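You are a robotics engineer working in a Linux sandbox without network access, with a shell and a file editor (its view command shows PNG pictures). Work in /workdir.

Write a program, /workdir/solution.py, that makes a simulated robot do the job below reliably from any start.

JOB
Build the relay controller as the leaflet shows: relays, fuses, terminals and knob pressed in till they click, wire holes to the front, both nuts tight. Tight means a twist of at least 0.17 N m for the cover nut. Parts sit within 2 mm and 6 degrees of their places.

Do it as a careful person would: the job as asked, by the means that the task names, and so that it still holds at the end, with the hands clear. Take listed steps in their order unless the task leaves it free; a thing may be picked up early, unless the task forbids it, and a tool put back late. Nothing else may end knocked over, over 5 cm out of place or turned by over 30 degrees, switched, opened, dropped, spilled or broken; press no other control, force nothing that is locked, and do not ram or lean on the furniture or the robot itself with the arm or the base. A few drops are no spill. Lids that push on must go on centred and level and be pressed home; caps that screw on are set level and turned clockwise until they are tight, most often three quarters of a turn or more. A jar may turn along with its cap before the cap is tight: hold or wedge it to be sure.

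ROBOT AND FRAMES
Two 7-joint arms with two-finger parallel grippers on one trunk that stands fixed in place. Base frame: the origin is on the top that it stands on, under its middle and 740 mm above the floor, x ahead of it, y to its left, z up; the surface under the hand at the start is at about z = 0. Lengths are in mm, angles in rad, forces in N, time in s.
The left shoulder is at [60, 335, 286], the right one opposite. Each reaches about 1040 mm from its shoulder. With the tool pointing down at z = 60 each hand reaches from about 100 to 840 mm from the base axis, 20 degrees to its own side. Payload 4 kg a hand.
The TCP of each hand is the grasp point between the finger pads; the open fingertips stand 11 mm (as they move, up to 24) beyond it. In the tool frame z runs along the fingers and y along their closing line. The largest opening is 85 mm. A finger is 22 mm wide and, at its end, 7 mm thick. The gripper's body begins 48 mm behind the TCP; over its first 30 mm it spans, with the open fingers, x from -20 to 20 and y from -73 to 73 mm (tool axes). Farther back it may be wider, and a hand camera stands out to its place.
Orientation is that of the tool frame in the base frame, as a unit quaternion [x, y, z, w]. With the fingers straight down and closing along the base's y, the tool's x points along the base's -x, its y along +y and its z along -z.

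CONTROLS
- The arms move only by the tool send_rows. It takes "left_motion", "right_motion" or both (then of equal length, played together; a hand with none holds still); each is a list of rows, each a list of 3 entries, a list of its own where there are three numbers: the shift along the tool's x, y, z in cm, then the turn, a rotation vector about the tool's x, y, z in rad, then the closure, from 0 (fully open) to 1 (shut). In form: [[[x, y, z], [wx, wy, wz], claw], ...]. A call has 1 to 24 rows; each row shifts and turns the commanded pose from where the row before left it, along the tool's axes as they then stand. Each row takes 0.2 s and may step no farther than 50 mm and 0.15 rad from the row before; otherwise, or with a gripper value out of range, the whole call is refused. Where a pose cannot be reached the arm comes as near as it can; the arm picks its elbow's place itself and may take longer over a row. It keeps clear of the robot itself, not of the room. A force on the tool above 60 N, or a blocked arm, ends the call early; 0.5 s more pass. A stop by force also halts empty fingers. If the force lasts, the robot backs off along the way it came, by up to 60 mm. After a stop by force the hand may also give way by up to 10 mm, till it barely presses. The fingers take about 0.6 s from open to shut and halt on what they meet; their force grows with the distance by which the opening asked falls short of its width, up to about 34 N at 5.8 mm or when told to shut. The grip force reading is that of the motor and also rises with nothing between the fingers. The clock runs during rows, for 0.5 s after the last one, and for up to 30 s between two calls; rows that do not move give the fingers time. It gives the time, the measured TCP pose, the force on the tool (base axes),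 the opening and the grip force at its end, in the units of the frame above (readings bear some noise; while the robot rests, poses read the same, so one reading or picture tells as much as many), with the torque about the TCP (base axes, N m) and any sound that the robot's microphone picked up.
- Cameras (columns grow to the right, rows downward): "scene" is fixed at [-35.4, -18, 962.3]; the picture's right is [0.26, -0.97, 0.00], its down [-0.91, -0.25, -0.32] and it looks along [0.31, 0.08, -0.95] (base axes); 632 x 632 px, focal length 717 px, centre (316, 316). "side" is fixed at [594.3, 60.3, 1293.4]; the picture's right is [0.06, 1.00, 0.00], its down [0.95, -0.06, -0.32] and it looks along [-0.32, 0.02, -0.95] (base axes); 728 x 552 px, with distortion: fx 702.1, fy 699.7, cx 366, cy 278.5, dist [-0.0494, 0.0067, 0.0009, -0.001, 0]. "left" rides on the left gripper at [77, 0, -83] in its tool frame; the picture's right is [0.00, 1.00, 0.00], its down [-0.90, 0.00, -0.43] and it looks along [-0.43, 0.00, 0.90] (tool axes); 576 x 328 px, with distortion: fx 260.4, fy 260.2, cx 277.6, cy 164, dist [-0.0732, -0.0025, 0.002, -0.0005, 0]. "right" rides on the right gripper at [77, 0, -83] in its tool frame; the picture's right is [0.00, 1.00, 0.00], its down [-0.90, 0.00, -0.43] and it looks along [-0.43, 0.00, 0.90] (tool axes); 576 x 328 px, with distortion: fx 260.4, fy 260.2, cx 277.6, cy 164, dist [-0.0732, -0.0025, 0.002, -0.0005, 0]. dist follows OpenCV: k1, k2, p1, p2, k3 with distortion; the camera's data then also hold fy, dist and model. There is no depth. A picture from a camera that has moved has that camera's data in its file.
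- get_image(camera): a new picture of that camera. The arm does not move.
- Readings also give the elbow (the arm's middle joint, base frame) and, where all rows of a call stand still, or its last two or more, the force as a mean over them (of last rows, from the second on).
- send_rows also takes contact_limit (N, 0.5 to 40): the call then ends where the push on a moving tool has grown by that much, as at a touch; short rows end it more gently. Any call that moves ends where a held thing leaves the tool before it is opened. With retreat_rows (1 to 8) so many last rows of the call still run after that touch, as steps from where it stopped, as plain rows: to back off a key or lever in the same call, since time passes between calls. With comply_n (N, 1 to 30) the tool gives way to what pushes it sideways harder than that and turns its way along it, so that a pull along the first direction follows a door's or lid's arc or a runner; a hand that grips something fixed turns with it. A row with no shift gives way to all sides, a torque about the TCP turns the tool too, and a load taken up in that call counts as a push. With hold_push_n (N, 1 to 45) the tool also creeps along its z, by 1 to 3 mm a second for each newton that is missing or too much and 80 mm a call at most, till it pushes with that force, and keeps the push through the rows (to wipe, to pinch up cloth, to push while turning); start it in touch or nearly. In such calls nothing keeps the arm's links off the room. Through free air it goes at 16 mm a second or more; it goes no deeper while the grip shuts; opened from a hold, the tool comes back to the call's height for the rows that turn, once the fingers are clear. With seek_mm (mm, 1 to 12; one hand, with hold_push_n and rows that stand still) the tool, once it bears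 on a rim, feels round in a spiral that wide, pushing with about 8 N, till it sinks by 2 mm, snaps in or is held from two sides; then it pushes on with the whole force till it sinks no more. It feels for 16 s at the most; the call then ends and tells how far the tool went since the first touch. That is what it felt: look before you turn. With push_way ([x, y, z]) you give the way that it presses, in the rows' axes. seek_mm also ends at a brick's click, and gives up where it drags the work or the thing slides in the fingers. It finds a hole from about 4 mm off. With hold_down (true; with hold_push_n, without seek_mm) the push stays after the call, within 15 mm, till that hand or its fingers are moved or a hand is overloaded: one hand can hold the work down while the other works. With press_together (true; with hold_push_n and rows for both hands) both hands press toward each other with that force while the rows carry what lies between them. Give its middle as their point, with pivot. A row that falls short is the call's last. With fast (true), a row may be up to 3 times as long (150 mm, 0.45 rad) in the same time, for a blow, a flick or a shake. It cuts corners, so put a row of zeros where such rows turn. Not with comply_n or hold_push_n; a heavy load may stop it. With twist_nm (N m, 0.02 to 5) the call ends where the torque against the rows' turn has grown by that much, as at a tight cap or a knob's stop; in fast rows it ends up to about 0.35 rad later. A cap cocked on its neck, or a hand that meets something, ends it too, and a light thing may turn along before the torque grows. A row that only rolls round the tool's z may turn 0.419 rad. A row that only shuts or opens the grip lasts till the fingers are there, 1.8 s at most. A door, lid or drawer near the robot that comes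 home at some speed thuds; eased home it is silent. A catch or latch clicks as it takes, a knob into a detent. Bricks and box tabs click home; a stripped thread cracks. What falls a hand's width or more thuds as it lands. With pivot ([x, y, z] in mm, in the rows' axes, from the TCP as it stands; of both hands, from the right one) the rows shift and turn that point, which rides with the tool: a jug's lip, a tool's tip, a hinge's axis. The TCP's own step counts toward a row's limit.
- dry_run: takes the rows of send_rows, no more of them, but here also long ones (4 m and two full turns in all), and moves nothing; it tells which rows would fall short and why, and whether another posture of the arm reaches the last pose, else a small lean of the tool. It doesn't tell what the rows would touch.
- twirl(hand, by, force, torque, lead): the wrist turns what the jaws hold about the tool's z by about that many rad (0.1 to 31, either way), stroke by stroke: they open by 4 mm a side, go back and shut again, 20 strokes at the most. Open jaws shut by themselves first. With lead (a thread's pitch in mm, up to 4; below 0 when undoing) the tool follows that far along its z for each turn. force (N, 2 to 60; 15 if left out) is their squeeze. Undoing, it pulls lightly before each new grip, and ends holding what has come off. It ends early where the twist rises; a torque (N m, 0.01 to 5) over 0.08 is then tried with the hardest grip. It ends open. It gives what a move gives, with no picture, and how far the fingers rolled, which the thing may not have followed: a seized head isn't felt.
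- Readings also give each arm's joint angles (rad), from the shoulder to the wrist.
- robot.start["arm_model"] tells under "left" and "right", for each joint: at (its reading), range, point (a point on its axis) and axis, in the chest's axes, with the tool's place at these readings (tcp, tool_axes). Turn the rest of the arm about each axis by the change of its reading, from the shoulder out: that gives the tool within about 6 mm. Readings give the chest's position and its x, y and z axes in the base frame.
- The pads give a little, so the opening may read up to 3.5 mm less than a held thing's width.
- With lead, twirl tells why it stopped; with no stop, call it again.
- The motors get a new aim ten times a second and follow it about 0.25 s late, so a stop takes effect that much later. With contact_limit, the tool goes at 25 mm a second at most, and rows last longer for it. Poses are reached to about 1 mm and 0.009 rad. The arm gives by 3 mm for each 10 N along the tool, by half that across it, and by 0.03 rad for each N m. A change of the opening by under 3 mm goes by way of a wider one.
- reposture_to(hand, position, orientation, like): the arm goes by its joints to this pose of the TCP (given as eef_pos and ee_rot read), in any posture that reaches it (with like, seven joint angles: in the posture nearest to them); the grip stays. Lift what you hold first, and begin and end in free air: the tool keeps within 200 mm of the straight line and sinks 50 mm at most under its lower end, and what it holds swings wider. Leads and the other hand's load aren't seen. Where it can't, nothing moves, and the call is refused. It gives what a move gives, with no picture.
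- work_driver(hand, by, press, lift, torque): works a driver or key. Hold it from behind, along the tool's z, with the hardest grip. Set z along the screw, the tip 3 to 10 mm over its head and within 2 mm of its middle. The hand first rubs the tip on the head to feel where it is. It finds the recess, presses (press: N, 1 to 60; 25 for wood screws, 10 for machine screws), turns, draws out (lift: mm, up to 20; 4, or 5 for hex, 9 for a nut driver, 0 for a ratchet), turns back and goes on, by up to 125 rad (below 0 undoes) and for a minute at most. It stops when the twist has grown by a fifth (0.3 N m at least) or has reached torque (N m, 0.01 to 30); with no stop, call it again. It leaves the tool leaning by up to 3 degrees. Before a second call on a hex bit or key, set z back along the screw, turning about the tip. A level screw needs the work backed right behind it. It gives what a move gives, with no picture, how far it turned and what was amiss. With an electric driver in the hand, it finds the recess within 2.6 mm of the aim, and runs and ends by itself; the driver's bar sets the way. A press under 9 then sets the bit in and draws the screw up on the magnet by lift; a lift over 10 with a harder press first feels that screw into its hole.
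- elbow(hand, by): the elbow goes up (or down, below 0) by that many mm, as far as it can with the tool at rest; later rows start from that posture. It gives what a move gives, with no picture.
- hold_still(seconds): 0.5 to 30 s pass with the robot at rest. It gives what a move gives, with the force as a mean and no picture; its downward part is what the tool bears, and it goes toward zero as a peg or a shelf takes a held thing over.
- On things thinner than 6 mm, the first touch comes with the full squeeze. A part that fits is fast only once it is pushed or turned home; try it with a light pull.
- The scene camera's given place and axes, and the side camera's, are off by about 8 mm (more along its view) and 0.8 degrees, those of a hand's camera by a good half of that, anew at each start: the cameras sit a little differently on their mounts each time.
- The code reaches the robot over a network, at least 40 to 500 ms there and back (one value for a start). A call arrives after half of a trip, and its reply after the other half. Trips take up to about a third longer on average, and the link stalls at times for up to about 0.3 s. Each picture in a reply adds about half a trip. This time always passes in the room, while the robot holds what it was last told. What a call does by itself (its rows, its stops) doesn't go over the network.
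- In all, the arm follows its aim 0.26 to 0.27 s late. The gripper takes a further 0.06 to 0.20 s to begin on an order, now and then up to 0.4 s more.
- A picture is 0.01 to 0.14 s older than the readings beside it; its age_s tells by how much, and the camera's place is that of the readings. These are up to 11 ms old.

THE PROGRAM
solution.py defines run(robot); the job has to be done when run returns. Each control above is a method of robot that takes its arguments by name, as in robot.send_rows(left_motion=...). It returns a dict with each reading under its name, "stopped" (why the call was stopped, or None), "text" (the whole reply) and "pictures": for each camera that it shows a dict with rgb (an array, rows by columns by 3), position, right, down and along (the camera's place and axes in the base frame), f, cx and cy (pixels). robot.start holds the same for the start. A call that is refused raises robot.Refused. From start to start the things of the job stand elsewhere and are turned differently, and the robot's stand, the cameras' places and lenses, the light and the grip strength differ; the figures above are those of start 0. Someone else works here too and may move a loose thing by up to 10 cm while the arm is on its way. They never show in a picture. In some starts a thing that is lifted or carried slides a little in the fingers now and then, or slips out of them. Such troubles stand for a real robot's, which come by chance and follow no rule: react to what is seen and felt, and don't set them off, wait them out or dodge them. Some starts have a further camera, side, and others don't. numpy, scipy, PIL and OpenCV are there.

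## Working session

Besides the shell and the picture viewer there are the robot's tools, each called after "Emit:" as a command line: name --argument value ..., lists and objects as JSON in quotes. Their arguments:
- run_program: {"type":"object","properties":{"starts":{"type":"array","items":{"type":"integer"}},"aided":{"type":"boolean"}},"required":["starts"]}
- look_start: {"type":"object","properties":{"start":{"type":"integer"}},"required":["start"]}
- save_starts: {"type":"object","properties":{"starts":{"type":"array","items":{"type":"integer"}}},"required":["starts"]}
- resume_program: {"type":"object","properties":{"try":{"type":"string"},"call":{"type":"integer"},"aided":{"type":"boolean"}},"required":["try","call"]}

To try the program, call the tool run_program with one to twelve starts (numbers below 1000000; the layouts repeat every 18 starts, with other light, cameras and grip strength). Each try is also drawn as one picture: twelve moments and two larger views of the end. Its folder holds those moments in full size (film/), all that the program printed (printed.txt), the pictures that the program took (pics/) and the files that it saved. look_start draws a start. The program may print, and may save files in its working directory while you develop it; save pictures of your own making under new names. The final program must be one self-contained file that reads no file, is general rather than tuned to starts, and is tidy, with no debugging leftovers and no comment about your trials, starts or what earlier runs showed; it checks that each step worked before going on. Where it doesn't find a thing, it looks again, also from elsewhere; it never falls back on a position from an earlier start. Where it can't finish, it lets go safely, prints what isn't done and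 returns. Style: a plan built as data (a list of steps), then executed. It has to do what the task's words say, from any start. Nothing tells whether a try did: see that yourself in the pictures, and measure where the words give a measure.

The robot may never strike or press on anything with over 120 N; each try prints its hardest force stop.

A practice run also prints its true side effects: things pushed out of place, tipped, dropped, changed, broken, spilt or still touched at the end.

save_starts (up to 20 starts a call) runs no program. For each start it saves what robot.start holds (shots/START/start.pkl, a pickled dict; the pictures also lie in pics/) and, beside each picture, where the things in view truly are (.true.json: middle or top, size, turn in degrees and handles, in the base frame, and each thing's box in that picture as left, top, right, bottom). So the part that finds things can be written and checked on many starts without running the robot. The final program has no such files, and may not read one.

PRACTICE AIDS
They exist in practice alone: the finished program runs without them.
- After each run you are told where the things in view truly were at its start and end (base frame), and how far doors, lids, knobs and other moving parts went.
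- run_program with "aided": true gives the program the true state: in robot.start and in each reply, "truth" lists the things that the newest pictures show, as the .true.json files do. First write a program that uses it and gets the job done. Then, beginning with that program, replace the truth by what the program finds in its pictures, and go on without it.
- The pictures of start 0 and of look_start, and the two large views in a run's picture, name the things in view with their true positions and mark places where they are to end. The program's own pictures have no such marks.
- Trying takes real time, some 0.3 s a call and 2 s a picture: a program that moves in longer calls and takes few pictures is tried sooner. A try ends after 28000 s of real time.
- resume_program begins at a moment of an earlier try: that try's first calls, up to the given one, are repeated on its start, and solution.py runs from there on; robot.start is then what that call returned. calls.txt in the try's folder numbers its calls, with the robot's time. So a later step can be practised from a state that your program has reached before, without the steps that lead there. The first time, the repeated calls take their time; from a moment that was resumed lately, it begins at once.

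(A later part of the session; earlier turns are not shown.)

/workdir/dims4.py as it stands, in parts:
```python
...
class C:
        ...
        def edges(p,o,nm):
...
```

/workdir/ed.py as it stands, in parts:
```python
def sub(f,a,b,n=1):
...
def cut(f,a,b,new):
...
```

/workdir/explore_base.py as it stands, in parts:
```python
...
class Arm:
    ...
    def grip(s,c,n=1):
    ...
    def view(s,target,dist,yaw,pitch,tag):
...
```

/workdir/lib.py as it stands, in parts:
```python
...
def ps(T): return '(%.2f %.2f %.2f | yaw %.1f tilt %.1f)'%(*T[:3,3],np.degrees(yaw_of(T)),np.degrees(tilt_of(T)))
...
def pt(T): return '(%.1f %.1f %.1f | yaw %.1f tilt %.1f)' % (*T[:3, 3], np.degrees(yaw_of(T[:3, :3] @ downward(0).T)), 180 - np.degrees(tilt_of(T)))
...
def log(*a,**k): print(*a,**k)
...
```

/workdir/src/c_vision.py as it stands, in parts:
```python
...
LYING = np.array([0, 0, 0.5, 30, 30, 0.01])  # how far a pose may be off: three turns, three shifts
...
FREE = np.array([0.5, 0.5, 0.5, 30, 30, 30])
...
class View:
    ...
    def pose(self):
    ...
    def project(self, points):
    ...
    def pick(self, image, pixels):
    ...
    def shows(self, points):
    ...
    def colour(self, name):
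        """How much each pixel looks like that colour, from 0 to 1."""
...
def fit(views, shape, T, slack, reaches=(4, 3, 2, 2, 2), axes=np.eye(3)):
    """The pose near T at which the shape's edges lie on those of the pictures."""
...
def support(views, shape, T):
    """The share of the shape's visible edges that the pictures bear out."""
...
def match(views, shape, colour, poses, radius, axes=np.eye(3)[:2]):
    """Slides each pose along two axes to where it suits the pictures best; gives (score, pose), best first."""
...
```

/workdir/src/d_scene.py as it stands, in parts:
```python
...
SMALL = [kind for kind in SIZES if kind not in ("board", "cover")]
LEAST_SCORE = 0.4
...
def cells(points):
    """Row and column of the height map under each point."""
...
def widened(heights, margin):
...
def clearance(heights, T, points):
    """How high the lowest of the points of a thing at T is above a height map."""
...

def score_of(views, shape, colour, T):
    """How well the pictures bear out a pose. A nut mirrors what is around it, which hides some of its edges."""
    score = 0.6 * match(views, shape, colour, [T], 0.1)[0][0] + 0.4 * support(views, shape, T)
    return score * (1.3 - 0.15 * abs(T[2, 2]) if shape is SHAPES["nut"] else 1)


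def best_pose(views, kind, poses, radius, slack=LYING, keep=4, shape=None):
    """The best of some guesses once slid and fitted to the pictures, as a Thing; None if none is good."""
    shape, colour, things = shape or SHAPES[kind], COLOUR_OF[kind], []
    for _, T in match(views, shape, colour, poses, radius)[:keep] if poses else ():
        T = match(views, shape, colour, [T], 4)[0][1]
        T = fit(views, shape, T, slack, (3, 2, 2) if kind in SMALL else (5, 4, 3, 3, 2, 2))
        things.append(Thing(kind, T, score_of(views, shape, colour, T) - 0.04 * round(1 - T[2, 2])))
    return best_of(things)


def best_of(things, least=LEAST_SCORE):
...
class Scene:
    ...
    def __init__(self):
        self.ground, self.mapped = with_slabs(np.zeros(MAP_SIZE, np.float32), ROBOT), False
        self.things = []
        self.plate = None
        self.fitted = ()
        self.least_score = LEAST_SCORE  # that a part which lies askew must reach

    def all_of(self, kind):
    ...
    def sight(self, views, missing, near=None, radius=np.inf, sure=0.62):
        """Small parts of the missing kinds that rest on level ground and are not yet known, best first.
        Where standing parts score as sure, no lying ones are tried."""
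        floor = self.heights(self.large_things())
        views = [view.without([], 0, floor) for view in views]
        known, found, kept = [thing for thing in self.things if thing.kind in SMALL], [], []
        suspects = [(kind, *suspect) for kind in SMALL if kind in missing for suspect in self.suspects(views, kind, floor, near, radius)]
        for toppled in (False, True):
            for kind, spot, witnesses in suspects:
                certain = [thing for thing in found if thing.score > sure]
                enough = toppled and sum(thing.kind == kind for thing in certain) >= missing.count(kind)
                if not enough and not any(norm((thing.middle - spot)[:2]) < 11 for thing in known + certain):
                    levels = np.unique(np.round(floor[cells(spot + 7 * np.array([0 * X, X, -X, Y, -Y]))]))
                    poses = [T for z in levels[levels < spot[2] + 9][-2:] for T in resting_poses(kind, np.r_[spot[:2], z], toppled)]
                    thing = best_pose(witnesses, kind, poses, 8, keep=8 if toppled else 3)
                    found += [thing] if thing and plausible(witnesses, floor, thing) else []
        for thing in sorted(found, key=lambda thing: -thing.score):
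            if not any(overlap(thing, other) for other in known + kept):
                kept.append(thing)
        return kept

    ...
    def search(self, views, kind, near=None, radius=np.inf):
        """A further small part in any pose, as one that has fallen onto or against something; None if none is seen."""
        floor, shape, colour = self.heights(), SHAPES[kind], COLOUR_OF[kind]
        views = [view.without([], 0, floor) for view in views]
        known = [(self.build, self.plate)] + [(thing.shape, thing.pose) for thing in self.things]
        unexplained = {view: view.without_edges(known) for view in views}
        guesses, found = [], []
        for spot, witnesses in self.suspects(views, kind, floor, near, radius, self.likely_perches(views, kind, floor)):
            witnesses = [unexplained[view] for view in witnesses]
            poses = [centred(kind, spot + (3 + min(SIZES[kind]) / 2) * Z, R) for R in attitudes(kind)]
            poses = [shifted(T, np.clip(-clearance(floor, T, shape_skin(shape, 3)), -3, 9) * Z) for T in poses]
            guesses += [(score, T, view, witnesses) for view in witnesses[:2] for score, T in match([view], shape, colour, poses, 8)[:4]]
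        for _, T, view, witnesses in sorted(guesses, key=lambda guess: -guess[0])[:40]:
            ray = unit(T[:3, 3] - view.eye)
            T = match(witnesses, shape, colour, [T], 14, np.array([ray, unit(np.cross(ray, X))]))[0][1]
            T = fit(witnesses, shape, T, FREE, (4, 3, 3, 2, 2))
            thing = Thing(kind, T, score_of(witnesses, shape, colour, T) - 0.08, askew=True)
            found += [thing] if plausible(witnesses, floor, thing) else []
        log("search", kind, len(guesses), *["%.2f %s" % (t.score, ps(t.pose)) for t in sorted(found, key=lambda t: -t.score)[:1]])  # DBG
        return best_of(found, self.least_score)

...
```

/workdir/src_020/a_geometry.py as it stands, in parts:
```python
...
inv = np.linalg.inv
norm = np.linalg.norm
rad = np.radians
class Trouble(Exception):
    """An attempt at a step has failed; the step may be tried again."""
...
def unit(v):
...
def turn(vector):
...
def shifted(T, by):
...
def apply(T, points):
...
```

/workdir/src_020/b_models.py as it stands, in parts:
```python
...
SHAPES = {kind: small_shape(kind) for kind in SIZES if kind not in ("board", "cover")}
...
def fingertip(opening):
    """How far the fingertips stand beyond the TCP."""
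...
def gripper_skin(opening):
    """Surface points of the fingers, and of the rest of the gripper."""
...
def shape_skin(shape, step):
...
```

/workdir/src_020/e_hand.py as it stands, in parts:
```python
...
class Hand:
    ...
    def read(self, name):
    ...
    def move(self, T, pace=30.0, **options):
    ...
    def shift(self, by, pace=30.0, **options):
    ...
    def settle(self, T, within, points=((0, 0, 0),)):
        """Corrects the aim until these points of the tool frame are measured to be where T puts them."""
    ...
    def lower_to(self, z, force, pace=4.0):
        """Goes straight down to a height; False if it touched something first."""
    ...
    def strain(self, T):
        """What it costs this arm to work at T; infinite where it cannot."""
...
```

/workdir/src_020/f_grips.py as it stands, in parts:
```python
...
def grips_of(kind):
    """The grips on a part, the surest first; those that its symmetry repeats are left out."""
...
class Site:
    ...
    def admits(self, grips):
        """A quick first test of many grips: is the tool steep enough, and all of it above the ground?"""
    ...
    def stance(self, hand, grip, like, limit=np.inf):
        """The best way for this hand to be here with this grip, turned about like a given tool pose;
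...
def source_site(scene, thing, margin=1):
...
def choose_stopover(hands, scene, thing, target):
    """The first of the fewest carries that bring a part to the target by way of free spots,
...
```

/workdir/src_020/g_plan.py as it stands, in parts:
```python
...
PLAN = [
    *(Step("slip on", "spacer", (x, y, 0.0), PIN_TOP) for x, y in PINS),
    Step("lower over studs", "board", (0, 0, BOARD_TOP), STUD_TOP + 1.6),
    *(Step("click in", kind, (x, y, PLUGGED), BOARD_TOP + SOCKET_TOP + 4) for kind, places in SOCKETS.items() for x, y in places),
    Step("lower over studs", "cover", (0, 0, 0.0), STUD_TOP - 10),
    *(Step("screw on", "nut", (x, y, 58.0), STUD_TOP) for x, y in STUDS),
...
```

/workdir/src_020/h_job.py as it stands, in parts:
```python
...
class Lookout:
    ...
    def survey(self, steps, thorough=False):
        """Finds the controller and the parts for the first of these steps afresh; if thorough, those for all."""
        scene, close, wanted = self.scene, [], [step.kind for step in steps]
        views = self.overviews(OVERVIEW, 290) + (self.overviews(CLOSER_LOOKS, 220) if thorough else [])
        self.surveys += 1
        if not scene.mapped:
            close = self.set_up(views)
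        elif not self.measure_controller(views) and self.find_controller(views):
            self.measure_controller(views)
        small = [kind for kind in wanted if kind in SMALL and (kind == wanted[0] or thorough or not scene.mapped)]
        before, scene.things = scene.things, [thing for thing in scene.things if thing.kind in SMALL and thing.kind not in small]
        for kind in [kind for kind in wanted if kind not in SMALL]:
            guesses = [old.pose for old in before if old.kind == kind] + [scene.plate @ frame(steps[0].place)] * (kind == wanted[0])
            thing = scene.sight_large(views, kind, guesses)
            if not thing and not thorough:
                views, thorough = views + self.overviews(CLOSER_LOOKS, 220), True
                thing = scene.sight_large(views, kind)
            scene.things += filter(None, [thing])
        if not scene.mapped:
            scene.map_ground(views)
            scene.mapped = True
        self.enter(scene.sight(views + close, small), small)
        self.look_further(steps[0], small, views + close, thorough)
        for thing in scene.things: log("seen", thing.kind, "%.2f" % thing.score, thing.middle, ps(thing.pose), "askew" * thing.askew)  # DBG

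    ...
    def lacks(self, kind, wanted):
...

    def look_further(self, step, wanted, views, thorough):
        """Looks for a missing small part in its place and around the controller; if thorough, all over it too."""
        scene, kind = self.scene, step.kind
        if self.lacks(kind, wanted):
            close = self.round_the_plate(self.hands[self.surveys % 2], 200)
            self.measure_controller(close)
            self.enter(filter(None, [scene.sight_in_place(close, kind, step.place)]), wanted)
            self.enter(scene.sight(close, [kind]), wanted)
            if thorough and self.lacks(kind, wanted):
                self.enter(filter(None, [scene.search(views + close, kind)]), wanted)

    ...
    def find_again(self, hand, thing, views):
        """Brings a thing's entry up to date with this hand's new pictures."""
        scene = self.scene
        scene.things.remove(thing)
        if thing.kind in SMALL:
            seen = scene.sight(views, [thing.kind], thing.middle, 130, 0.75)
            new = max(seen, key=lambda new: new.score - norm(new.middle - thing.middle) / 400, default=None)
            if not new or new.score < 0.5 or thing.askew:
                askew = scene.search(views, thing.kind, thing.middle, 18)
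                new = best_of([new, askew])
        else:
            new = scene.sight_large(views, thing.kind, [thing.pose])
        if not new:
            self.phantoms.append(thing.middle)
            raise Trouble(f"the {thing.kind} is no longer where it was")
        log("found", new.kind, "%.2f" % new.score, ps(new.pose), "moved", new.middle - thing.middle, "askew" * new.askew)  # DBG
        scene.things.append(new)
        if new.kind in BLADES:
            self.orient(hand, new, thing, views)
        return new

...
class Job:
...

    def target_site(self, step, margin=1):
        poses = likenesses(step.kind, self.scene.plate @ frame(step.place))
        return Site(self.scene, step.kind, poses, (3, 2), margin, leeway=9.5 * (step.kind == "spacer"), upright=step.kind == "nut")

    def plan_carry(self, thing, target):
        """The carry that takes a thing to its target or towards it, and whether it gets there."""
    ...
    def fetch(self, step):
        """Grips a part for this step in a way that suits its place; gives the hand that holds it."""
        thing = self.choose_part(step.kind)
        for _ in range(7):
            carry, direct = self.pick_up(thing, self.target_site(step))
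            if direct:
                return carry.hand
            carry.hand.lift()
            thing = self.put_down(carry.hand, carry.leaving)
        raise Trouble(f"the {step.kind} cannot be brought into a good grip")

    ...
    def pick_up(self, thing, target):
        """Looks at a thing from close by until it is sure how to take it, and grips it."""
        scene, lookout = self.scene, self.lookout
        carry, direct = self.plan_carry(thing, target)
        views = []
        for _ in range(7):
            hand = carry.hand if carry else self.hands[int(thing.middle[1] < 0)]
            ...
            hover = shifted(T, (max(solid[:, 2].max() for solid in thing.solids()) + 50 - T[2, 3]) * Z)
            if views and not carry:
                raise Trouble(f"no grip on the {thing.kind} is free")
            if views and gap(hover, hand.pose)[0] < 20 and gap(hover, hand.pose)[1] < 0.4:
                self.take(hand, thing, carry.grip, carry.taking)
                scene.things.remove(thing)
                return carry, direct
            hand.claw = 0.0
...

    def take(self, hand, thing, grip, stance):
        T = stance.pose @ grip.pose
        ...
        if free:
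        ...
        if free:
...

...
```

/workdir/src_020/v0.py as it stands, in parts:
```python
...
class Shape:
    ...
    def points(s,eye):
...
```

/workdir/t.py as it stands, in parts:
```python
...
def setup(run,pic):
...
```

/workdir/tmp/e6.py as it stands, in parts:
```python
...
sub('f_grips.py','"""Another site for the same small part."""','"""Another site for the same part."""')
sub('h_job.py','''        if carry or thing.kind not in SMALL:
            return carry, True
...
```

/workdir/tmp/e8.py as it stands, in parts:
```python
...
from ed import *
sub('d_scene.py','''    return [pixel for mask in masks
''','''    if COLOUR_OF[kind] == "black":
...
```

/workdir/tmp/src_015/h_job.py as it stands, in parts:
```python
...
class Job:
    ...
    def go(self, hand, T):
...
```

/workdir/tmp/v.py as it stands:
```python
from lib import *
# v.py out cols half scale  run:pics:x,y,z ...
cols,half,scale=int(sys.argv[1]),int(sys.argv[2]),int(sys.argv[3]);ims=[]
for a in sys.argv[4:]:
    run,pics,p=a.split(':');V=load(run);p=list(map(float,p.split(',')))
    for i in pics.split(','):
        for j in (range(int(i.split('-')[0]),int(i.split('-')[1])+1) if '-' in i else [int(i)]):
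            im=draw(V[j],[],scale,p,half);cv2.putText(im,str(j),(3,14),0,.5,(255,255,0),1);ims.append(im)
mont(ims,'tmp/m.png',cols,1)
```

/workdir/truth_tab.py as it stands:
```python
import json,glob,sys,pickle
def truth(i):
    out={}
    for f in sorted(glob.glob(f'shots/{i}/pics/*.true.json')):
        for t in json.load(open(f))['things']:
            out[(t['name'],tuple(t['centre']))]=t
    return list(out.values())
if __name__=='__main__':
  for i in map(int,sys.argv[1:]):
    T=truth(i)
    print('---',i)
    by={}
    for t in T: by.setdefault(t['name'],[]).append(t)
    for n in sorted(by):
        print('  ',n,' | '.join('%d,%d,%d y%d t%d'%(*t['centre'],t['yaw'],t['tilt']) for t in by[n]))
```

View /workdir/tmp/m.png

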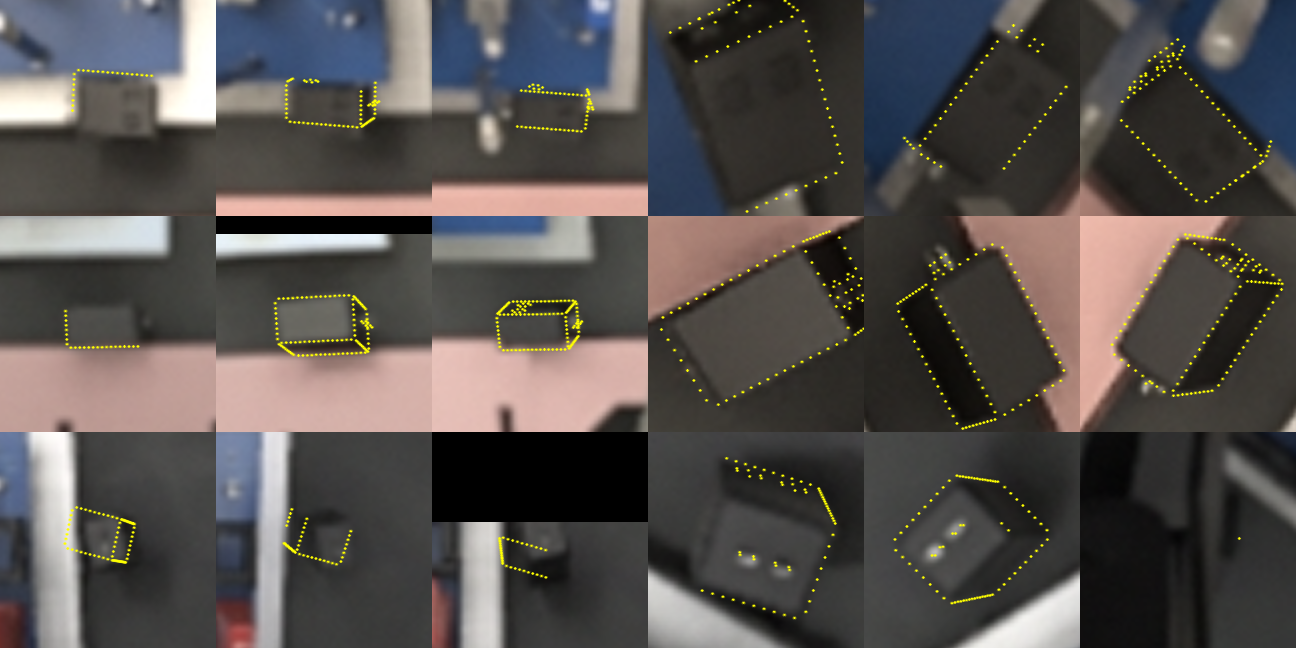

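```bash
cd /workdir && cat > tmp/e9.py <<'EOF'
import sys; sys.path.insert(0,'/workdir')
from ed import *
cut('d_scene.py','def score_of(','def best_pose(','''def share_of(views, colour, points):
    """How much of that colour the pictures show at these points."""
    shares = np.concatenate([[]] + [view.pick(view.colour(colour), view.project(points))[view.shows(points)] for view in views])
    return shares.sum() / (len(shares) + 1)


def score_of(views, shape, colour, T):
    """How well the pictures bear out a pose. A nut mirrors what is around it, which hides some of its edges;
    so does the dark mat with a black part, while a hole in the foam may feign one."""
    score = 0.6 * match(views, shape, colour, [T], 0.1)[0][0] + 0.4 * support(views, shape, T)
    if colour == "black":
        middle = shape.edges[:, :3].mean(0)
        outline, core = (apply(T, middle + size * (shape.edges[:, :3] - middle)) for size in (1, 0.6))
        score *= 1 + 0.3 * share_of(views, "all dark", outline) - share_of(views, "pink", core)
    return score * (1.3 - 0.15 * abs(T[2, 2]) if shape is SHAPES["nut"] else 1)


''')
EOF
python3 tmp/e9.py; cd tmp; python3 h.py supply; cd ..;  python3 tmp/v.py 6 36 3 020_start94:127-132:345,7,33 020_start100:127-132:325,115,50; ./show.sh 020_start100 7 36 | tail -11
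```

```text
search supply terminal 492
search supply terminal 24 0.46 (353.10 -142.79 14.64 | yaw 86.9 tilt 84.8)
search supply terminal 16 0.46 (352.27 -142.85 13.76 | yaw 83.8 tilt 83.8)
020_start99 supply terminal
  overview [0.54 TRUE 5.5 [0. 1. 0.]] [0.45 [260.   1.  16.] [ 0. -1.  0.]] 11s
  round [0.70 TRUE 2.4 [0. 1. 0.]] 4s
  search  78s
  close [0.57 TRUE 1.9 [0. 1. 0.]] search [0.46 TRUE 2.3 [-0.1  1.   0.1]]
  close [0.57 TRUE 2.1 [0. 1. 0.]] search [0.46 TRUE 3.4 [-0.1  1.   0.1]]
search supply terminal 584 0.23 (361.83 199.68 37.67 | yaw 5.2 tilt 78.5)
020_start98 supply terminal
  overview  17s
  round  18s
  search  93s
search supply terminal 620
020_start107 supply terminal
  overview [0.48 TRUE 2.1 [0. 0. 1.]] 14s
  round [0.50 TRUE 2.1 [0. 0. 1.]] 17s
  search  95s
carry False left None at (324.7 115.4 53.8 | yaw 90.0 tilt 0.0) to None
  pics l127 l128
search relay 32 0.62 (328.26 114.98 41.06 | yaw -0.4 tilt 16.1)
found relay 0.62 (328.26 114.98 41.06 | yaw -0.4 tilt 16.1) moved [-0.44 -0.62  1.15] askew
ways round relay 0.17 z[-0.3 -0.   1. ] x[ 1.  -0.   0.3] -1.70 z[ 0.3  0.  -1. ] x[ 1.  -0.   0.3]
carry False left None at (324.2 114.7 55.0 | yaw 90.0 tilt 0.0) to None
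TROUBLE relay no grip on the relay is free
  pics l129..l144
in place relay 6 None
TROUBLE relay no relay is in sight
  pics l145..r170
```

View /workdir/tmp/m.png

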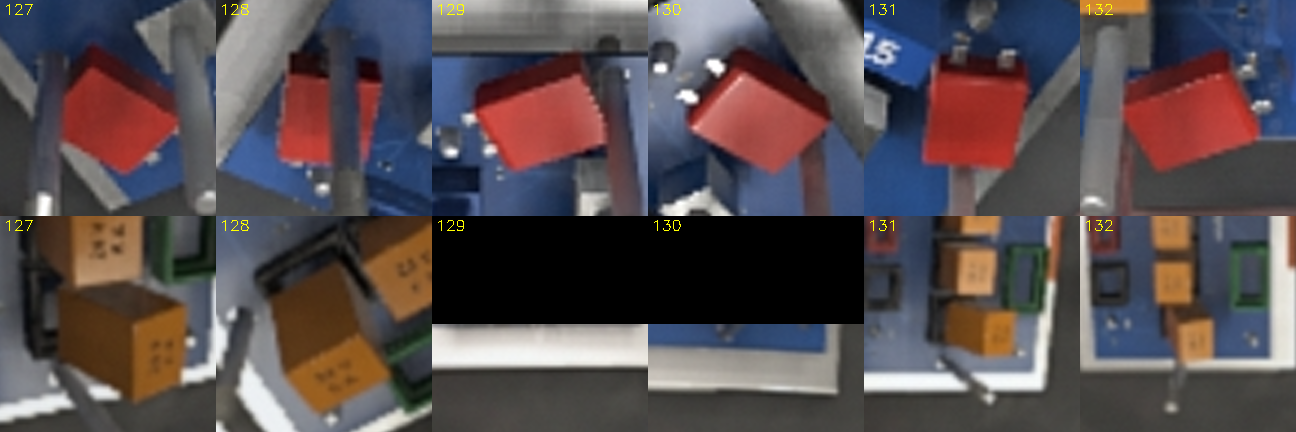

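```bash
cd /workdir && cat > tmp/j.py <<'EOF'
from lib import *
from t import setup
for run,pic,kind,k in (('020_start100',129,'relay',7),('020_start94',133,'red fuse',9)):
    V,job=setup(run,pic);S=job.scene;th=S.all_of(kind)[0];th.askew=True;print(ps(th.pose),th.middle)
    for m in (1,0):
        src=source_site(S,th,m);G=grips_of(kind);G2=list(compress(G,src.admits(G)))
        ok=[(g.cost+a.cost,i,h.side,g) for i,g in enumerate(G2) for h in job.hands if (a:=src.stance(h,g,h.at_ease))]
        print(m,len(G),len(G2),len(ok),[('%.1f'%o[0],o[1],o[2],pt(o[3].pose),o[3].width) for o in sorted(ok,key=lambda o:o[0])[:2]])
    t=time.time();c=choose_stopover(job.hands,S,th,job.target_site(PLAN[k]));print(c and c.cost,time.time()-t)
EOF
python3 tmp/j.py
```

```text
(328.26 114.98 41.06 | yaw -0.4 tilt 16.1) [324.25 114.75  54.99]
1 6086 3109 333 [('0.6', 41, 'left', '(-0.0 -4.8 42.0 | yaw 90.0 tilt 10.0)', 16), ('0.6', 42, 'left', '(-0.0 -4.5 40.0 | yaw 90.0 tilt 10.0)', 16)]
0 6086 3109 480 [('0.6', 41, 'left', '(-0.0 -4.8 42.0 | yaw 90.0 tilt 10.0)', 16), ('0.6', 42, 'left', '(-0.0 -4.5 40.0 | yaw 90.0 tilt 10.0)', 16)]
None 19.73660635948181
(356.56 12.44 31.95 | yaw 28.0 tilt 85.4) [345.18   7.36  32.95]
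1 4879 969 0 []
0 4879 1009 0 []
None 10.136007308959961
```

```bash
cd /workdir && cat > tmp/e10.py <<'EOF'
import sys; sys.path.insert(0,'/workdir')
from ed import *
cut('d_scene.py','        for _, T, view, witnesses in sorted(guesses','            T = fit(witnesses, shape, T, FREE','''        for _, T, view, witnesses in sorted(guesses, key=lambda guess: -guess[0])[:400]:
            ray = unit(T[:3, 3] - view.eye)
            deepened.append((*match(witnesses, shape, colour, [T], 14, np.array([ray, unit(np.cross(ray, X))]))[0], witnesses))
        for _, T, witnesses in sorted(deepened, key=lambda guess: -guess[0])[:60]:
''')
sub('d_scene.py','guesses, found = [], []','guesses, deepened, found = [], [], []')
sub('d_scene.py','def best_pose(views, kind, poses, radius, slack=LYING, keep=4, shape=None):','def best_pose(views, kind, poses, radius, slack=LYING, keep=4, shape=None, least=LEAST_SCORE):')
sub('d_scene.py','''round(1 - T[2, 2])))
    return best_of(things)''','''round(1 - T[2, 2])))
    return best_of(things, least)''')
sub('d_scene.py','keep=8 if toppled else 3)','keep=8 if toppled else 3, least=self.least_score)')
sub('d_scene.py','# that a part which lies askew must reach','# that a small part must reach to count as seen')
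sub('h_job.py','new = best_of([new, askew])','new = best_of([new, askew], scene.least_score)')
sub('h_job.py','''            if thorough and self.lacks(kind, wanted):''','''            if self.lacks(kind, wanted):''')
sub('h_job.py','''    def look_further(self, step, wanted, views, thorough):
        """Looks for a missing small part in its place and around the controller; if thorough, all over it too."""''','''    def look_further(self, step, wanted, views):
        """Looks for a missing small part in its place, around the controller, and lying askew on anything."""''')
sub('h_job.py','small, views + close, thorough)','small, views + close)')
sub('h_job.py','def target_site(self, step, margin=1):','def target_site(self, step, margin=1, without=None):')
sub('h_job.py','(3, 2), margin, leeway','(3, 2), margin, without, leeway')
sub('h_job.py','self.pick_up(thing, self.target_site(step))','self.pick_up(thing, self.target_site(step, without=thing))')
sub('h_job.py','''            if views and not carry:
                raise Trouble(f"no grip on the {thing.kind} is free")
''','''            if views and not carry:
                self.drag_clear(thing)
                raise Trouble(f"no grip on the {thing.kind} was free")
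''')
sub('h_job.py','''    def take(self, hand, thing, grip, stance):''','''    def drag_clear(self, thing):
        """Draws a small part that is hemmed in towards the open, under the light push of the shut fingertips."""
        drag = thing.kind in SMALL and choose_drag(self.hands, self.scene, thing)
        if drag:
            hand, T, way = drag
            log("drag", hand.side, pt(T), way)  # DBG
            hand.claw = 1.0
            hand.go(shifted(T, 20 * Z))
            hand.settle(shifted(T, 20 * Z), 0.8)
            if not hand.lower_to(T[2, 3] - 6, 2, 3):
                hand.move(shifted(hand.aim, way), 2.5, hold_push_n=3)
            hand.aim = hand.pose
            hand.shift(45 * Z, 12)

    def take(self, hand, thing, grip, stance):''')
s=open('/workdir/src/f_grips.py').read()
s+='''

def choose_drag(hands, scene, thing):
    """The hand, its pose on top of a part, and the shift that takes the part farthest from all obstacles; or None."""
    heights = scene.heights([other for other in scene.things if other is not thing])
    points, fingers = apply(thing.pose, shape_skin(thing.shape, 3)), np.vstack(gripper_skin(0))
    room = cv2.distanceTransform((heights < points[:, 2].min() + 4).astype(np.uint8), cv2.DIST_L2, 3)
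    above, wide = np.r_[thing.middle[:2], points[:, 2].max() + fingertip(0)], widened(heights, 2)

    def snagged(by):
        return (points[:, 2] + 2.5 < heights[cells(points + by)]).sum()

    drags = []
    for hand in hands:
        for T in (frame(above, downward(yaw)) for yaw in rad(np.arange(0, 360, 30))):
            for way in (turn(yaw * Z) @ X for yaw in rad(np.arange(0, 360, 15)) if hand.strain(T) < 2):
                for by in np.outer(np.arange(0, 56, 3), way):
                    if snagged(by) > snagged(0 * by) + 2 or clearance(wide, shifted(T, by), fingers) < 1:
                        break
                    drags.append((min(room[cells(thing.middle + by)], 35) - 0.1 * norm(by) - 3 * hand.strain(T), hand, T, by))
    return max((drag for drag in drags if norm(drag[3]) > 5), key=lambda drag: drag[0], default=(None,))[1:]
'''
open('/workdir/src/f_grips.py','w').write(s)
EOF
python3 tmp/e10.py; cat > tmp/j.py <<'EOF'
from lib import *
from t import setup
V,job=setup('020_start100',129);S=job.scene;th=S.all_of('relay')[0];th.askew=True
t=time.time();c=choose_stopover(job.hands,S,th,job.target_site(PLAN[7],without=th));print(c and c.cost,ps(c.leaving.pose),time.time()-t)
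for run,pic,kind,k in (('020_start94',133,'red fuse',9),('020_start98',135,'supply terminal',12)):
    V,job=setup(run,pic);S=job.scene
    if k==12:
        S.things=[t for t in S.things if t.kind!=kind];S.least_score=0.37
        th=S.sight([V[i] for i in range(129,135)],[kind])[0];S.things.append(th)
    th=S.all_of(kind)[0];print(ps(th.pose),th.middle,th.score,apply(inv(S.plate),th.middle))
    c,_=job.plan_carry(th,job.target_site(PLAN[k],without=th));print(c and (c.cost,pt(c.grip.pose)))
    t=time.time();d=choose_drag(job.hands,S,th);print(d and (d[0].side,pt(d[1]),d[2]),time.time()-t)
EOF
python3 tmp/j.py; cd tmp; python3 h.py supply
```

```text
1.3668882639123103 (361.00 220.00 13.00 | yaw 15.0 tilt 0.0) 15.799696683883667
(356.56 12.44 31.95 | yaw 28.0 tilt 85.4) [345.18   7.36  32.95] 1.0 [ 15.26 -62.65  17.21]
None
() 0.2779579162597656
search supply terminal 492 0.52 (350.24 -142.69 16.51 | yaw 92.4 tilt 91.5)
search supply terminal 24 0.46 (353.10 -142.79 14.64 | yaw 86.9 tilt 84.8)
search supply terminal 16 0.46 (352.27 -142.85 13.76 | yaw 83.8 tilt 83.8)
020_start99 supply terminal
  overview [0.54 TRUE 5.5 [0. 1. 0.]] [0.45 [260.   1.  16.] [ 0. -1.  0.]] 10s
  round [0.70 TRUE 2.4 [0. 1. 0.]] 4s
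  search [0.52 TRUE 4.8 [ 0.  1. -0.]] 81s
  close [0.57 TRUE 1.9 [0. 1. 0.]] search [0.46 TRUE 2.3 [-0.1  1.   0.1]]
  close [0.57 TRUE 2.1 [0. 1. 0.]] search [0.46 TRUE 3.4 [-0.1  1.   0.1]]
search supply terminal 584 0.31 (342.72 -110.93 29.50 | yaw 71.7 tilt 86.8)
020_start98 supply terminal
  overview  17s
  round  18s
  search  96s
search supply terminal 620 0.47 (403.75 4.15 32.53 | yaw -112.2 tilt 177.4)
020_start107 supply terminal
  overview [0.48 TRUE 2.1 [0. 0. 1.]] 13s
  round [0.50 TRUE 2.1 [0. 0. 1.]] 17s
  search [0.47 TRUE 3.7 [-0. -0. -1.]] 98sTraceback (most recent call last):
  File "/workdir/tmp/j.py", line 9, in <module>
    th=S.sight([V[i] for i in range(129,135)],[kind])[0];S.things.append(th)
       ~~~~~~~~~~~~~~~~~~~~~~~~~~~~~~~~~~~~~~~~~~~~~~^^^
IndexError: list index out of range
```

```bash
cd /workdir; ls; wc -l src/*.py; cat build.sh; cat tmp/j.py
```

```text
__pycache__
build.sh
dev.py
dims2.py
dims3.py
dims4.py
ed.py
explore_base.py
lib.py
load_off.py
loadpics.py
main_dev.py
main_drop.py
mont.py
pics
res.sh
runs
shots
show.sh
solution.py
src
src_016
src_019
src_020
start0
summ.py
survey_dims.py
survey_off.py
t.py
t2.py
t3.py
t4.py
t5.py
tmp
truth_tab.py
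   107 src/a_geometry.py
   244 src/b_models.py
   331 src/c_vision.py
   438 src/d_scene.py
   250 src/e_hand.py
   197 src/f_grips.py
    18 src/g_plan.py
   562 src/h_job.py
    12 src/i_run.py
   104 src/v0.py
    42 src/x_debug.py
  2305 total
#!/bin/bash
# build.sh [main]  -> solution.py with debug hooks ; build.sh final -> clean
cd /workdir
if [ "$1" = final ]; then cat src/[a-t]_*.py | grep -v '# DBG$' > solution.py
else cat src/[a-t]_*.py src/x_debug.py ${1:-/workdir/main_dev.py} > solution.py; fi
python3 -m py_compile solution.py && wc -l solution.py
from lib import *
from t import setup
V,job=setup('020_start100',129);S=job.scene;th=S.all_of('relay')[0];th.askew=True
t=time.time();c=choose_stopover(job.hands,S,th,job.target_site(PLAN[7],without=th));print(c and c.cost,ps(c.leaving.pose),time.time()-t)
for run,pic,kind,k in (('020_start94',133,'red fuse',9),('020_start98',135,'supply terminal',12)):
    V,job=setup(run,pic);S=job.scene
    if k==12:
        S.things=[t for t in S.things if t.kind!=kind];S.least_score=0.37
        th=S.sight([V[i] for i in range(129,135)],[kind])[0];S.things.append(th)
    th=S.all_of(kind)[0];print(ps(th.pose),th.middle,th.score,apply(inv(S.plate),th.middle))
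    c,_=job.plan_carry(th,job.target_site(PLAN[k],without=th));print(c and (c.cost,pt(c.grip.pose)))
    t=time.time();d=choose_drag(job.hands,S,th);print(d and (d[0].side,pt(d[1]),d[2]),time.time()-t)
```

```bash
cd /workdir; cat src/a_geometry.py src/b_models.py
```

```text
import copy
from collections import namedtuple
from contextlib import suppress
from functools import lru_cache
from itertools import compress

import cv2
import numpy as np
from scipy.linalg import eigh
from scipy.spatial import ConvexHull
from scipy.spatial.transform import Rotation

# ---------------------------------------------------------------- geometry

X, Y, Z = np.eye(3)
inv = np.linalg.inv
norm = np.linalg.norm
rad = np.radians


class Trouble(Exception):
    """An attempt at a step has failed; the step may be tried again."""


class Blocked(Trouble):
    """An arm does not get to a pose."""


def unit(v):
    return v / np.sqrt((v * v).sum(-1, keepdims=True) + 1e-18)


def turn(vector):
    return Rotation.from_rotvec(vector).as_matrix()


def turn_vector(R):
    return Rotation.from_matrix(R[:3, :3]).as_rotvec()


def frame(position=(0, 0, 0), R=np.eye(3)):
    T = np.eye(4)
    T[:3, :3] = R
    T[:3, 3] = position
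    return T


def level(position, yaw):
    return frame(position, turn(yaw * Z))


def shifted(T, by):
    T = T.copy()
    T[:3, 3] += by
    return T


def apply(T, points):
    return np.asarray(points, float) @ T[:3, :3].T + T[:3, 3]


def yaw_of(T):
    return np.arctan2(T[1, 0] - T[0, 1], T[0, 0] + T[1, 1])


def tilt_of(T):
    return np.arccos(np.clip(T[2, 2], -1, 1))


def gap(A, B):
    """Distance and angle between two poses."""
    return norm(A[:3, 3] - B[:3, 3]), norm(turn_vector(A[:3, :3].T @ B[:3, :3]))


def swing(a, b):
    """The least rotation that takes direction a to direction b."""
    axis = np.cross(a, b)
    return turn(unit(axis) * np.arctan2(norm(axis), a @ b))


def downward(yaw, lean=0.0):
    """Tool pointing down; at yaw 0 its camera is on the robot's side. Lean lifts the camera."""
    return turn(yaw * Z) @ turn((np.pi + lean) * Y)


def between(A, B, pace, extra=0.0):
    """Poses from A to B, a row apart. The tool turns about the vertical the short way plus extra."""
    spin = yaw_of(B[:3, :3] @ A[:3, :3].T) + extra
    rest = turn_vector(turn(-spin * Z) @ B[:3, :3] @ A[:3, :3].T)
    way = B[:3, 3] - A[:3, 3]
    n = int(np.ceil(max(norm(way) / pace, (abs(spin) + norm(rest)) / 0.145, 1)))
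    return [frame(A[:3, 3] + k * way, turn(k * spin * Z) @ turn(k * rest) @ A[:3, :3]) for k in np.arange(1, n + 1) / n]


def skin(solids, step):
    """Points about a step apart all over the surface of convex solids."""
    points = []
    for solid in solids:
        for triangle in solid[ConvexHull(solid).simplices]:
            first = norm(np.roll(triangle, 1, 0) - np.roll(triangle, -1, 0), axis=1).argmin()
            a, b, c = np.roll(triangle, -first, 0)
            u, v = np.meshgrid(*(np.linspace(0, 1, int(length / step) + 2)
                                 for length in (max(norm(b - a), norm(c - a)), norm(c - b))))
            points.append(a + np.outer(u, b - a) + np.outer(u * v, c - b))
    points = np.vstack(points)
    thinned = points[np.unique(np.round(points / step).astype(int), axis=0, return_index=True)[1]]
    return np.vstack([thinned, *solids])

# ---------------------------------------------------------------- models of the parts
# A part's frame: origin under the middle of its body, x to the controller's back, z up.


class Shape:
    """The edges that a thing shows in pictures, and the boxes and upright rods that it fills."""

    def __init__(self, step=1.5):
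        self.step = step
        self.edges = np.zeros((0, 13))  # point, direction, normals of both faces, drawn on one face
        self.boxes, self.rods = [], []

    def line(self, a, b, face, other, drawn=False):
        a, b = np.array(a, float), np.array(b, float)
        length = norm(b - a)
        n = max(1, int((length - 1) / self.step))
        shares = (0.5 + (np.arange(n) + 0.5) / n * (length - 1)) / length
        rows = [[*(a + k * (b - a)), *unit(b - a), *face, *other, drawn] for k in shares]
        self.edges = np.vstack([self.edges, rows])
        return self

    def patch(self, middle, u, v):
        """A rectangle on a face, given by its two half sides; u x v points out of the face."""
        middle = np.array(middle, float)
        for a, b in ((u, v), (-u, v), (v, u), (-v, u)):
            self.line(middle + a - b, middle + a + b, unit(np.cross(u, v)), unit(a), True)
        return self

    def ring(self, x, y, radius, z, face=Z, drawn=True):
        n = int(np.clip(2 * np.pi * radius / self.step, 8, 36))
        outs = [np.array([np.cos(a), np.sin(a), 0]) for a in np.arange(n) * 2 * np.pi / n]
        rows = [[*(radius * o + (x, y, z)), *np.cross(Z, o), *face, *o, drawn] for o in outs]
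        self.edges = np.vstack([self.edges, rows])
        return self

    def box(self, x, y, dx, dy, low, high, foot=True):
        self.boxes.append([[x - dx / 2, y - dy / 2, low], [x + dx / 2, y + dy / 2, high]])
        half_x, half_y = dx / 2 * X, dy / 2 * Y
        for a, b in ((half_x, half_y), (half_y, -half_x), (-half_x, -half_y), (-half_y, half_x)):
            m = a + (x, y, 0)
            self.line(m - b + high * Z, m + b + high * Z, Z, unit(a))
            if foot:
                self.line(m - b + low * Z, m + b + low * Z, -Z, unit(a))
            if foot and high - low > 5:
                self.line(m + b + low * Z, m + b + high * Z, unit(a), unit(b))
        return self

    def rod(self, x, y, radius, low, high):
        self.rods.append([x, y, radius, low, high])
        return self.ring(x, y, radius, high, Z, False).ring(x, y, radius, low, -Z, False)

    def blades(self, places):
        for x, y in places:
            for face in (X, -X):
                for side in (Y, -Y):
                    self.line(side + (x, y, -4), side + (x, y, 0), face, side, True)
        return self

    def joined(self, other, at):
        """This shape with another one standing at a place in it."""
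        both = Shape(self.step)
        both.edges = np.vstack([self.edges, other.edges + np.r_[at, np.zeros(10)]])
        both.boxes = self.boxes + [np.add(box, at) for box in other.boxes]
        both.rods = self.rods + [np.add(rod, [at[0], at[1], 0, at[2], at[2]]) for rod in other.rods]
        return both

    def hulls(self):
        """The corner points of each solid."""
        around = np.arange(12) * np.pi / 6
        return [corners(*box) for box in self.boxes] + [
            np.array([(x + r * np.cos(a), y + r * np.sin(a), z) for a in around for z in (low, high)])
            for x, y, r, low, high in self.rods]

    def hides(self, eye, points):
        ways = unit(eye - points)
        ways[abs(ways) < 1e-9] = 1e-9
        hidden = np.zeros(len(points), bool)
        for low, high in self.boxes:
            a, b = (np.add(low, 0.05) - points) / ways, (np.add(high, -0.05) - points) / ways
            hidden |= np.maximum(a, b).min(1) > np.maximum(np.minimum(a, b).max(1), 0) + 0.1
        flat = (ways[:, :2] ** 2).sum(1)
        for x, y, r, low, high in self.rods:
            off = points[:, :2] - (x, y)
            mid = -(off * ways[:, :2]).sum(1) / flat
            half = np.sqrt(np.maximum(mid ** 2 - ((off ** 2).sum(1) - (r - 0.05) ** 2) / flat, 0))
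            a, b = (low + 0.05 - points[:, 2]) / ways[:, 2], (high - 0.05 - points[:, 2]) / ways[:, 2]
            enter = np.maximum(np.maximum(mid - half, np.minimum(a, b)), 0)
            hidden |= np.minimum(mid + half, np.maximum(a, b)) > enter + 0.1
        return hidden

    def seen_from(self, eye):
        """Visible edge points, their directions and, on the outline, the outward direction."""
        rows = [self.edges]
        for x, y, r, low, high in self.rods:
            towards = np.arctan2(eye[1] - y, eye[0] - x)
            angle = np.arccos(r / max(np.hypot(eye[0] - x, eye[1] - y), r))
            heights = np.arange(low + 1, high - 0.5, self.step)
            for c, s in ((np.cos(a), np.sin(a)) for a in (towards + angle, towards - angle)):
                row = [x + r * c, y + r * s, 0, 0, 0, 1, np.cos(towards), np.sin(towards), 0, c, s, 0, 2]
                rows.append(row + np.outer(heights, np.arange(13) == 2))
        rows = np.vstack(rows)
        sight = unit(eye - rows[:, :3])
        a, b, drawn = (sight * rows[:, 6:9]).sum(1), (sight * rows[:, 9:12]).sum(1), rows[:, 12]
        near, far = np.maximum(a, b), np.minimum(a, b)
        shown = np.where(drawn > 0, a > 0.15, (near > 0.15) & ((far < 0) | (far > 0.2)))
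        shown &= ~self.hides(eye, rows[:, :3])
        outline = (drawn == 2) | ((drawn == 0) & (far < 0))
        across = np.cross(rows[:, 3:6], sight)
        side = np.sign((across * (rows[:, 9:12] + (drawn == 0)[:, None] * rows[:, 6:9])).sum(1))
        return rows[shown, :3], rows[shown, 3:6], (across * (side * outline)[:, None])[shown]


def corners(low, high):
    return np.array([(x, y, z) for x in (low[0], high[0]) for y in (low[1], high[1]) for z in (low[2], high[2])])


PINS = [(36, 52), (36, -52), (-36, 62), (-36, -62)]
STUDS = [(0, 68), (0, -68)]
SHAFT = (0, -38)
PIN_TOP, STUD_TOP, SHAFT_TOP, SOCKET_TOP, NUT_COLLAR = 19.0, 69.0, 57.0, 9.0, 5.3
SOCKETS = {"relay": [(0, -9), (0, 18), (0, 45)], "blue fuse": [(36, -30)], "red fuse": [(36, 0)],
           "green terminal": [(-35, -26), (-35, 26)], "supply terminal": [(35, 30)]}
SIZES = {"spacer": (12, 12, 12), "nut": (24, 24, 14), "knob": (20.8, 20.8, 16.3), "relay": (16, 20, 29),
         "blue fuse": (9, 20, 25), "red fuse": (9, 20, 25), "green terminal": (14, 28, 26),
         "supply terminal": (14, 16.5, 26), "board": (92, 148, 9), "cover": (104, 160, 58)}
BLADES = {"relay": [(x, y) for x in (-3, 3) for y in (-5, 0, 5)], "blue fuse": [(0, -5), (0, 5)], "red fuse": [(0, -5), (0, 5)],
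          "green terminal": [(0, y) for y in (-7.7, -2.6, 2.6, 7.7)], "supply terminal": [(0, -2.6), (0, 2.6)]}
BLADE_LENGTH = 5.0
WIRE_HOLES = {"green terminal": (-9.75, -3.25, 3.25, 9.75), "supply terminal": (-3.6, 3.6)}
ROUND = ("spacer", "nut", "knob")


def plate_shape():
    shape = Shape(2.5).box(0, 0, 116, 174, -8, 0, foot=False)
    shape.line((-54, -30, 0), (-54, 30, 0), Z, X, True)
    for x, y in PINS:
        shape.rod(x, y, 2.4, 0, PIN_TOP)
    for x, y in STUDS:
        shape.rod(x, y, 2.9, 0, STUD_TOP)
    return shape


def board_shape():
    """The board's origin is on its upper face."""
    shape = Shape(2.5).box(0, 0, 92, 148, -1.6, 0, foot=False)
    for places, radius in ((PINS, 2.85), (STUDS, 3.5)):
        for x, y in places:
            shape.ring(x, y, radius, 0)
    for kind, places in SOCKETS.items():
        dx, dy, _ = SIZES[kind]
        for x, y in places:
            shape.box(x, y, dx + 4.7, dy + 4.7, 0, SOCKET_TOP)
    return shape.box(*SHAFT, 14, 14, 0, 12).rod(*SHAFT, 3, 12, SHAFT_TOP)


def cover_shape():
    shape = Shape(3.0).box(0, 0, 104, 160, 0, 28.5).box(0, 0, 45, 160, 28.5, 58)
    shape.patch((0, 16, 58), 15 * X, 33 * Y).ring(*SHAFT, 4, 58)
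    for x, y in STUDS:
        shape.ring(x, y, 3.5, 58)
    for kind, places in SOCKETS.items():
        dx, dy, _ = SIZES[kind]
        for x, y in places if kind != "relay" else ():
            shape.patch((x, y, 28.5), (dx / 2 + 1.5) * X, (dy / 2 + 1.5) * Y)
    return shape


def small_shape(kind):
    dx, dy, dz = SIZES[kind]
    if kind in ROUND:
        shape = Shape().rod(0, 0, 6.7, 0, NUT_COLLAR) if kind == "nut" else Shape()
        shape.rod(0, 0, dx / 2, NUT_COLLAR * (kind == "nut"), dz)
        return shape.ring(0, 0, 7.2 if kind == "knob" else 3, dz).ring(0, 0, 3, 0, -Z)
    shape = Shape().box(0, 0, dx, dy, 0, dz)
    for y in WIRE_HOLES.get(kind, ()):
        shape.patch((-dx / 2, y, 19), 2.4 * Z, 1.9 * Y).ring(1.5, y, 2.1, dz)
    return shape.blades(BLADES[kind])


@lru_cache(None)
def patterns_of(kind):
    """What tells a plug-in part's sides apart: its screws or lettering, its wire holes and its blades.
    Each pattern is a grid of points, which of them lie on a mark, and the directions from which it shows."""
    dx, dy, dz = SIZES[kind]
    across, along = (np.arange(1.25 - size / 2, size / 2 - 1, 0.5) for size in (dx, dy))

    def pattern(xs, zs, marks, half_size, normals):
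        points = np.stack(np.meshgrid(xs, along, zs), -1).reshape(-1, 3)
        return points, (abs(points[:, None] - marks) < half_size).all(2).any(1), np.array(normals)

    holes = WIRE_HOLES.get(kind)
    patterns = [pattern([row], [-4, -3, -2], [(x, y, -3) for x, y in BLADES[kind]], 1.4, [X, -X])
                for row in {x for x, _ in BLADES[kind]}]
    if not holes:
        return patterns + [pattern(across, [dz], [(0, 0, dz)], (dx / 4, 4.5, 1), [Z])]
    return patterns + [pattern(across, [dz], [(1.5, y, dz) for y in holes], 1.9, [Z]),
                       pattern([-dx / 2], np.arange(12, dz - 1), [(-dx / 2, y, 19) for y in holes], (1, 1.9, 2.4), [-X])]


SHAPES = {kind: small_shape(kind) for kind in SIZES if kind not in ("board", "cover")}
SHAPES.update(plate=plate_shape(), board=board_shape(), cover=cover_shape())


@lru_cache(None)
def assembly(fitted):
    """The plate with the fitted parts, given as (kind, place)."""
    shape = SHAPES["plate"]
    for kind, place in fitted:
        shape = shape.joined(SHAPES[kind], place)
    return shape


def fingertip(opening):
    """How far the fingertips stand beyond the TCP."""
    return np.sqrt(57.15 ** 2 - (opening / 2 - 5) ** 2) - 33.15


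def gripper_solids(opening):
    """The corner points of the convex pieces of a gripper and its wrist, in the tool frame."""
    tip, inner = fingertip(opening), opening / 2
    outlines = [(11, [(inner, tip), (inner + 7.3, tip), (inner + 7.3, tip - 38), (inner, tip - 38)]),
                (11, [(inner + 7, tip - 6.5), (inner + 12.5, tip - 6.5), (inner + 12.5, tip - 40), (inner + 7, tip - 40)]),
                (14, [(inner + 1, tip - 38), (inner + 13, tip - 39), (inner + 30, tip - 44), (inner + 31, tip - 55)]),
                (19, [(inner + 1, tip - 42), (inner + 14, tip - 42), (20, -80), (7, -80)]),
                (19, [(inner + 20, tip - 47), (inner + 31, tip - 47), (68, -68), (68, -92), (50, -88)])]
    solids = [np.array([(x, s * y, z) for x in (-half, half) for y, z in outline])
              for half, outline in outlines for s in (1, -1)]
    return solids + [corners((-20, -36, -80), (20, 36, -48)), corners((-40, -42, -150), (40, 42, -80)),
                     corners((-58, -20, -125), (-38, 20, -78)), corners((38, -17, -120), (98, 17, -80)),
                     corners((-48, -48, -360), (48, 48, -150))]


@lru_cache(None)
def gripper_skin(opening):
    """Surface points of the fingers, and of the rest of the gripper."""
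    solids = gripper_solids(opening)
    return skin(solids[:10], 3), np.vstack([skin(solids[10:-1], 8), skin(solids[-1:], 20)])


@lru_cache(None)
def shape_skin(shape, step):
    return skin(shape.hulls(), step)
```

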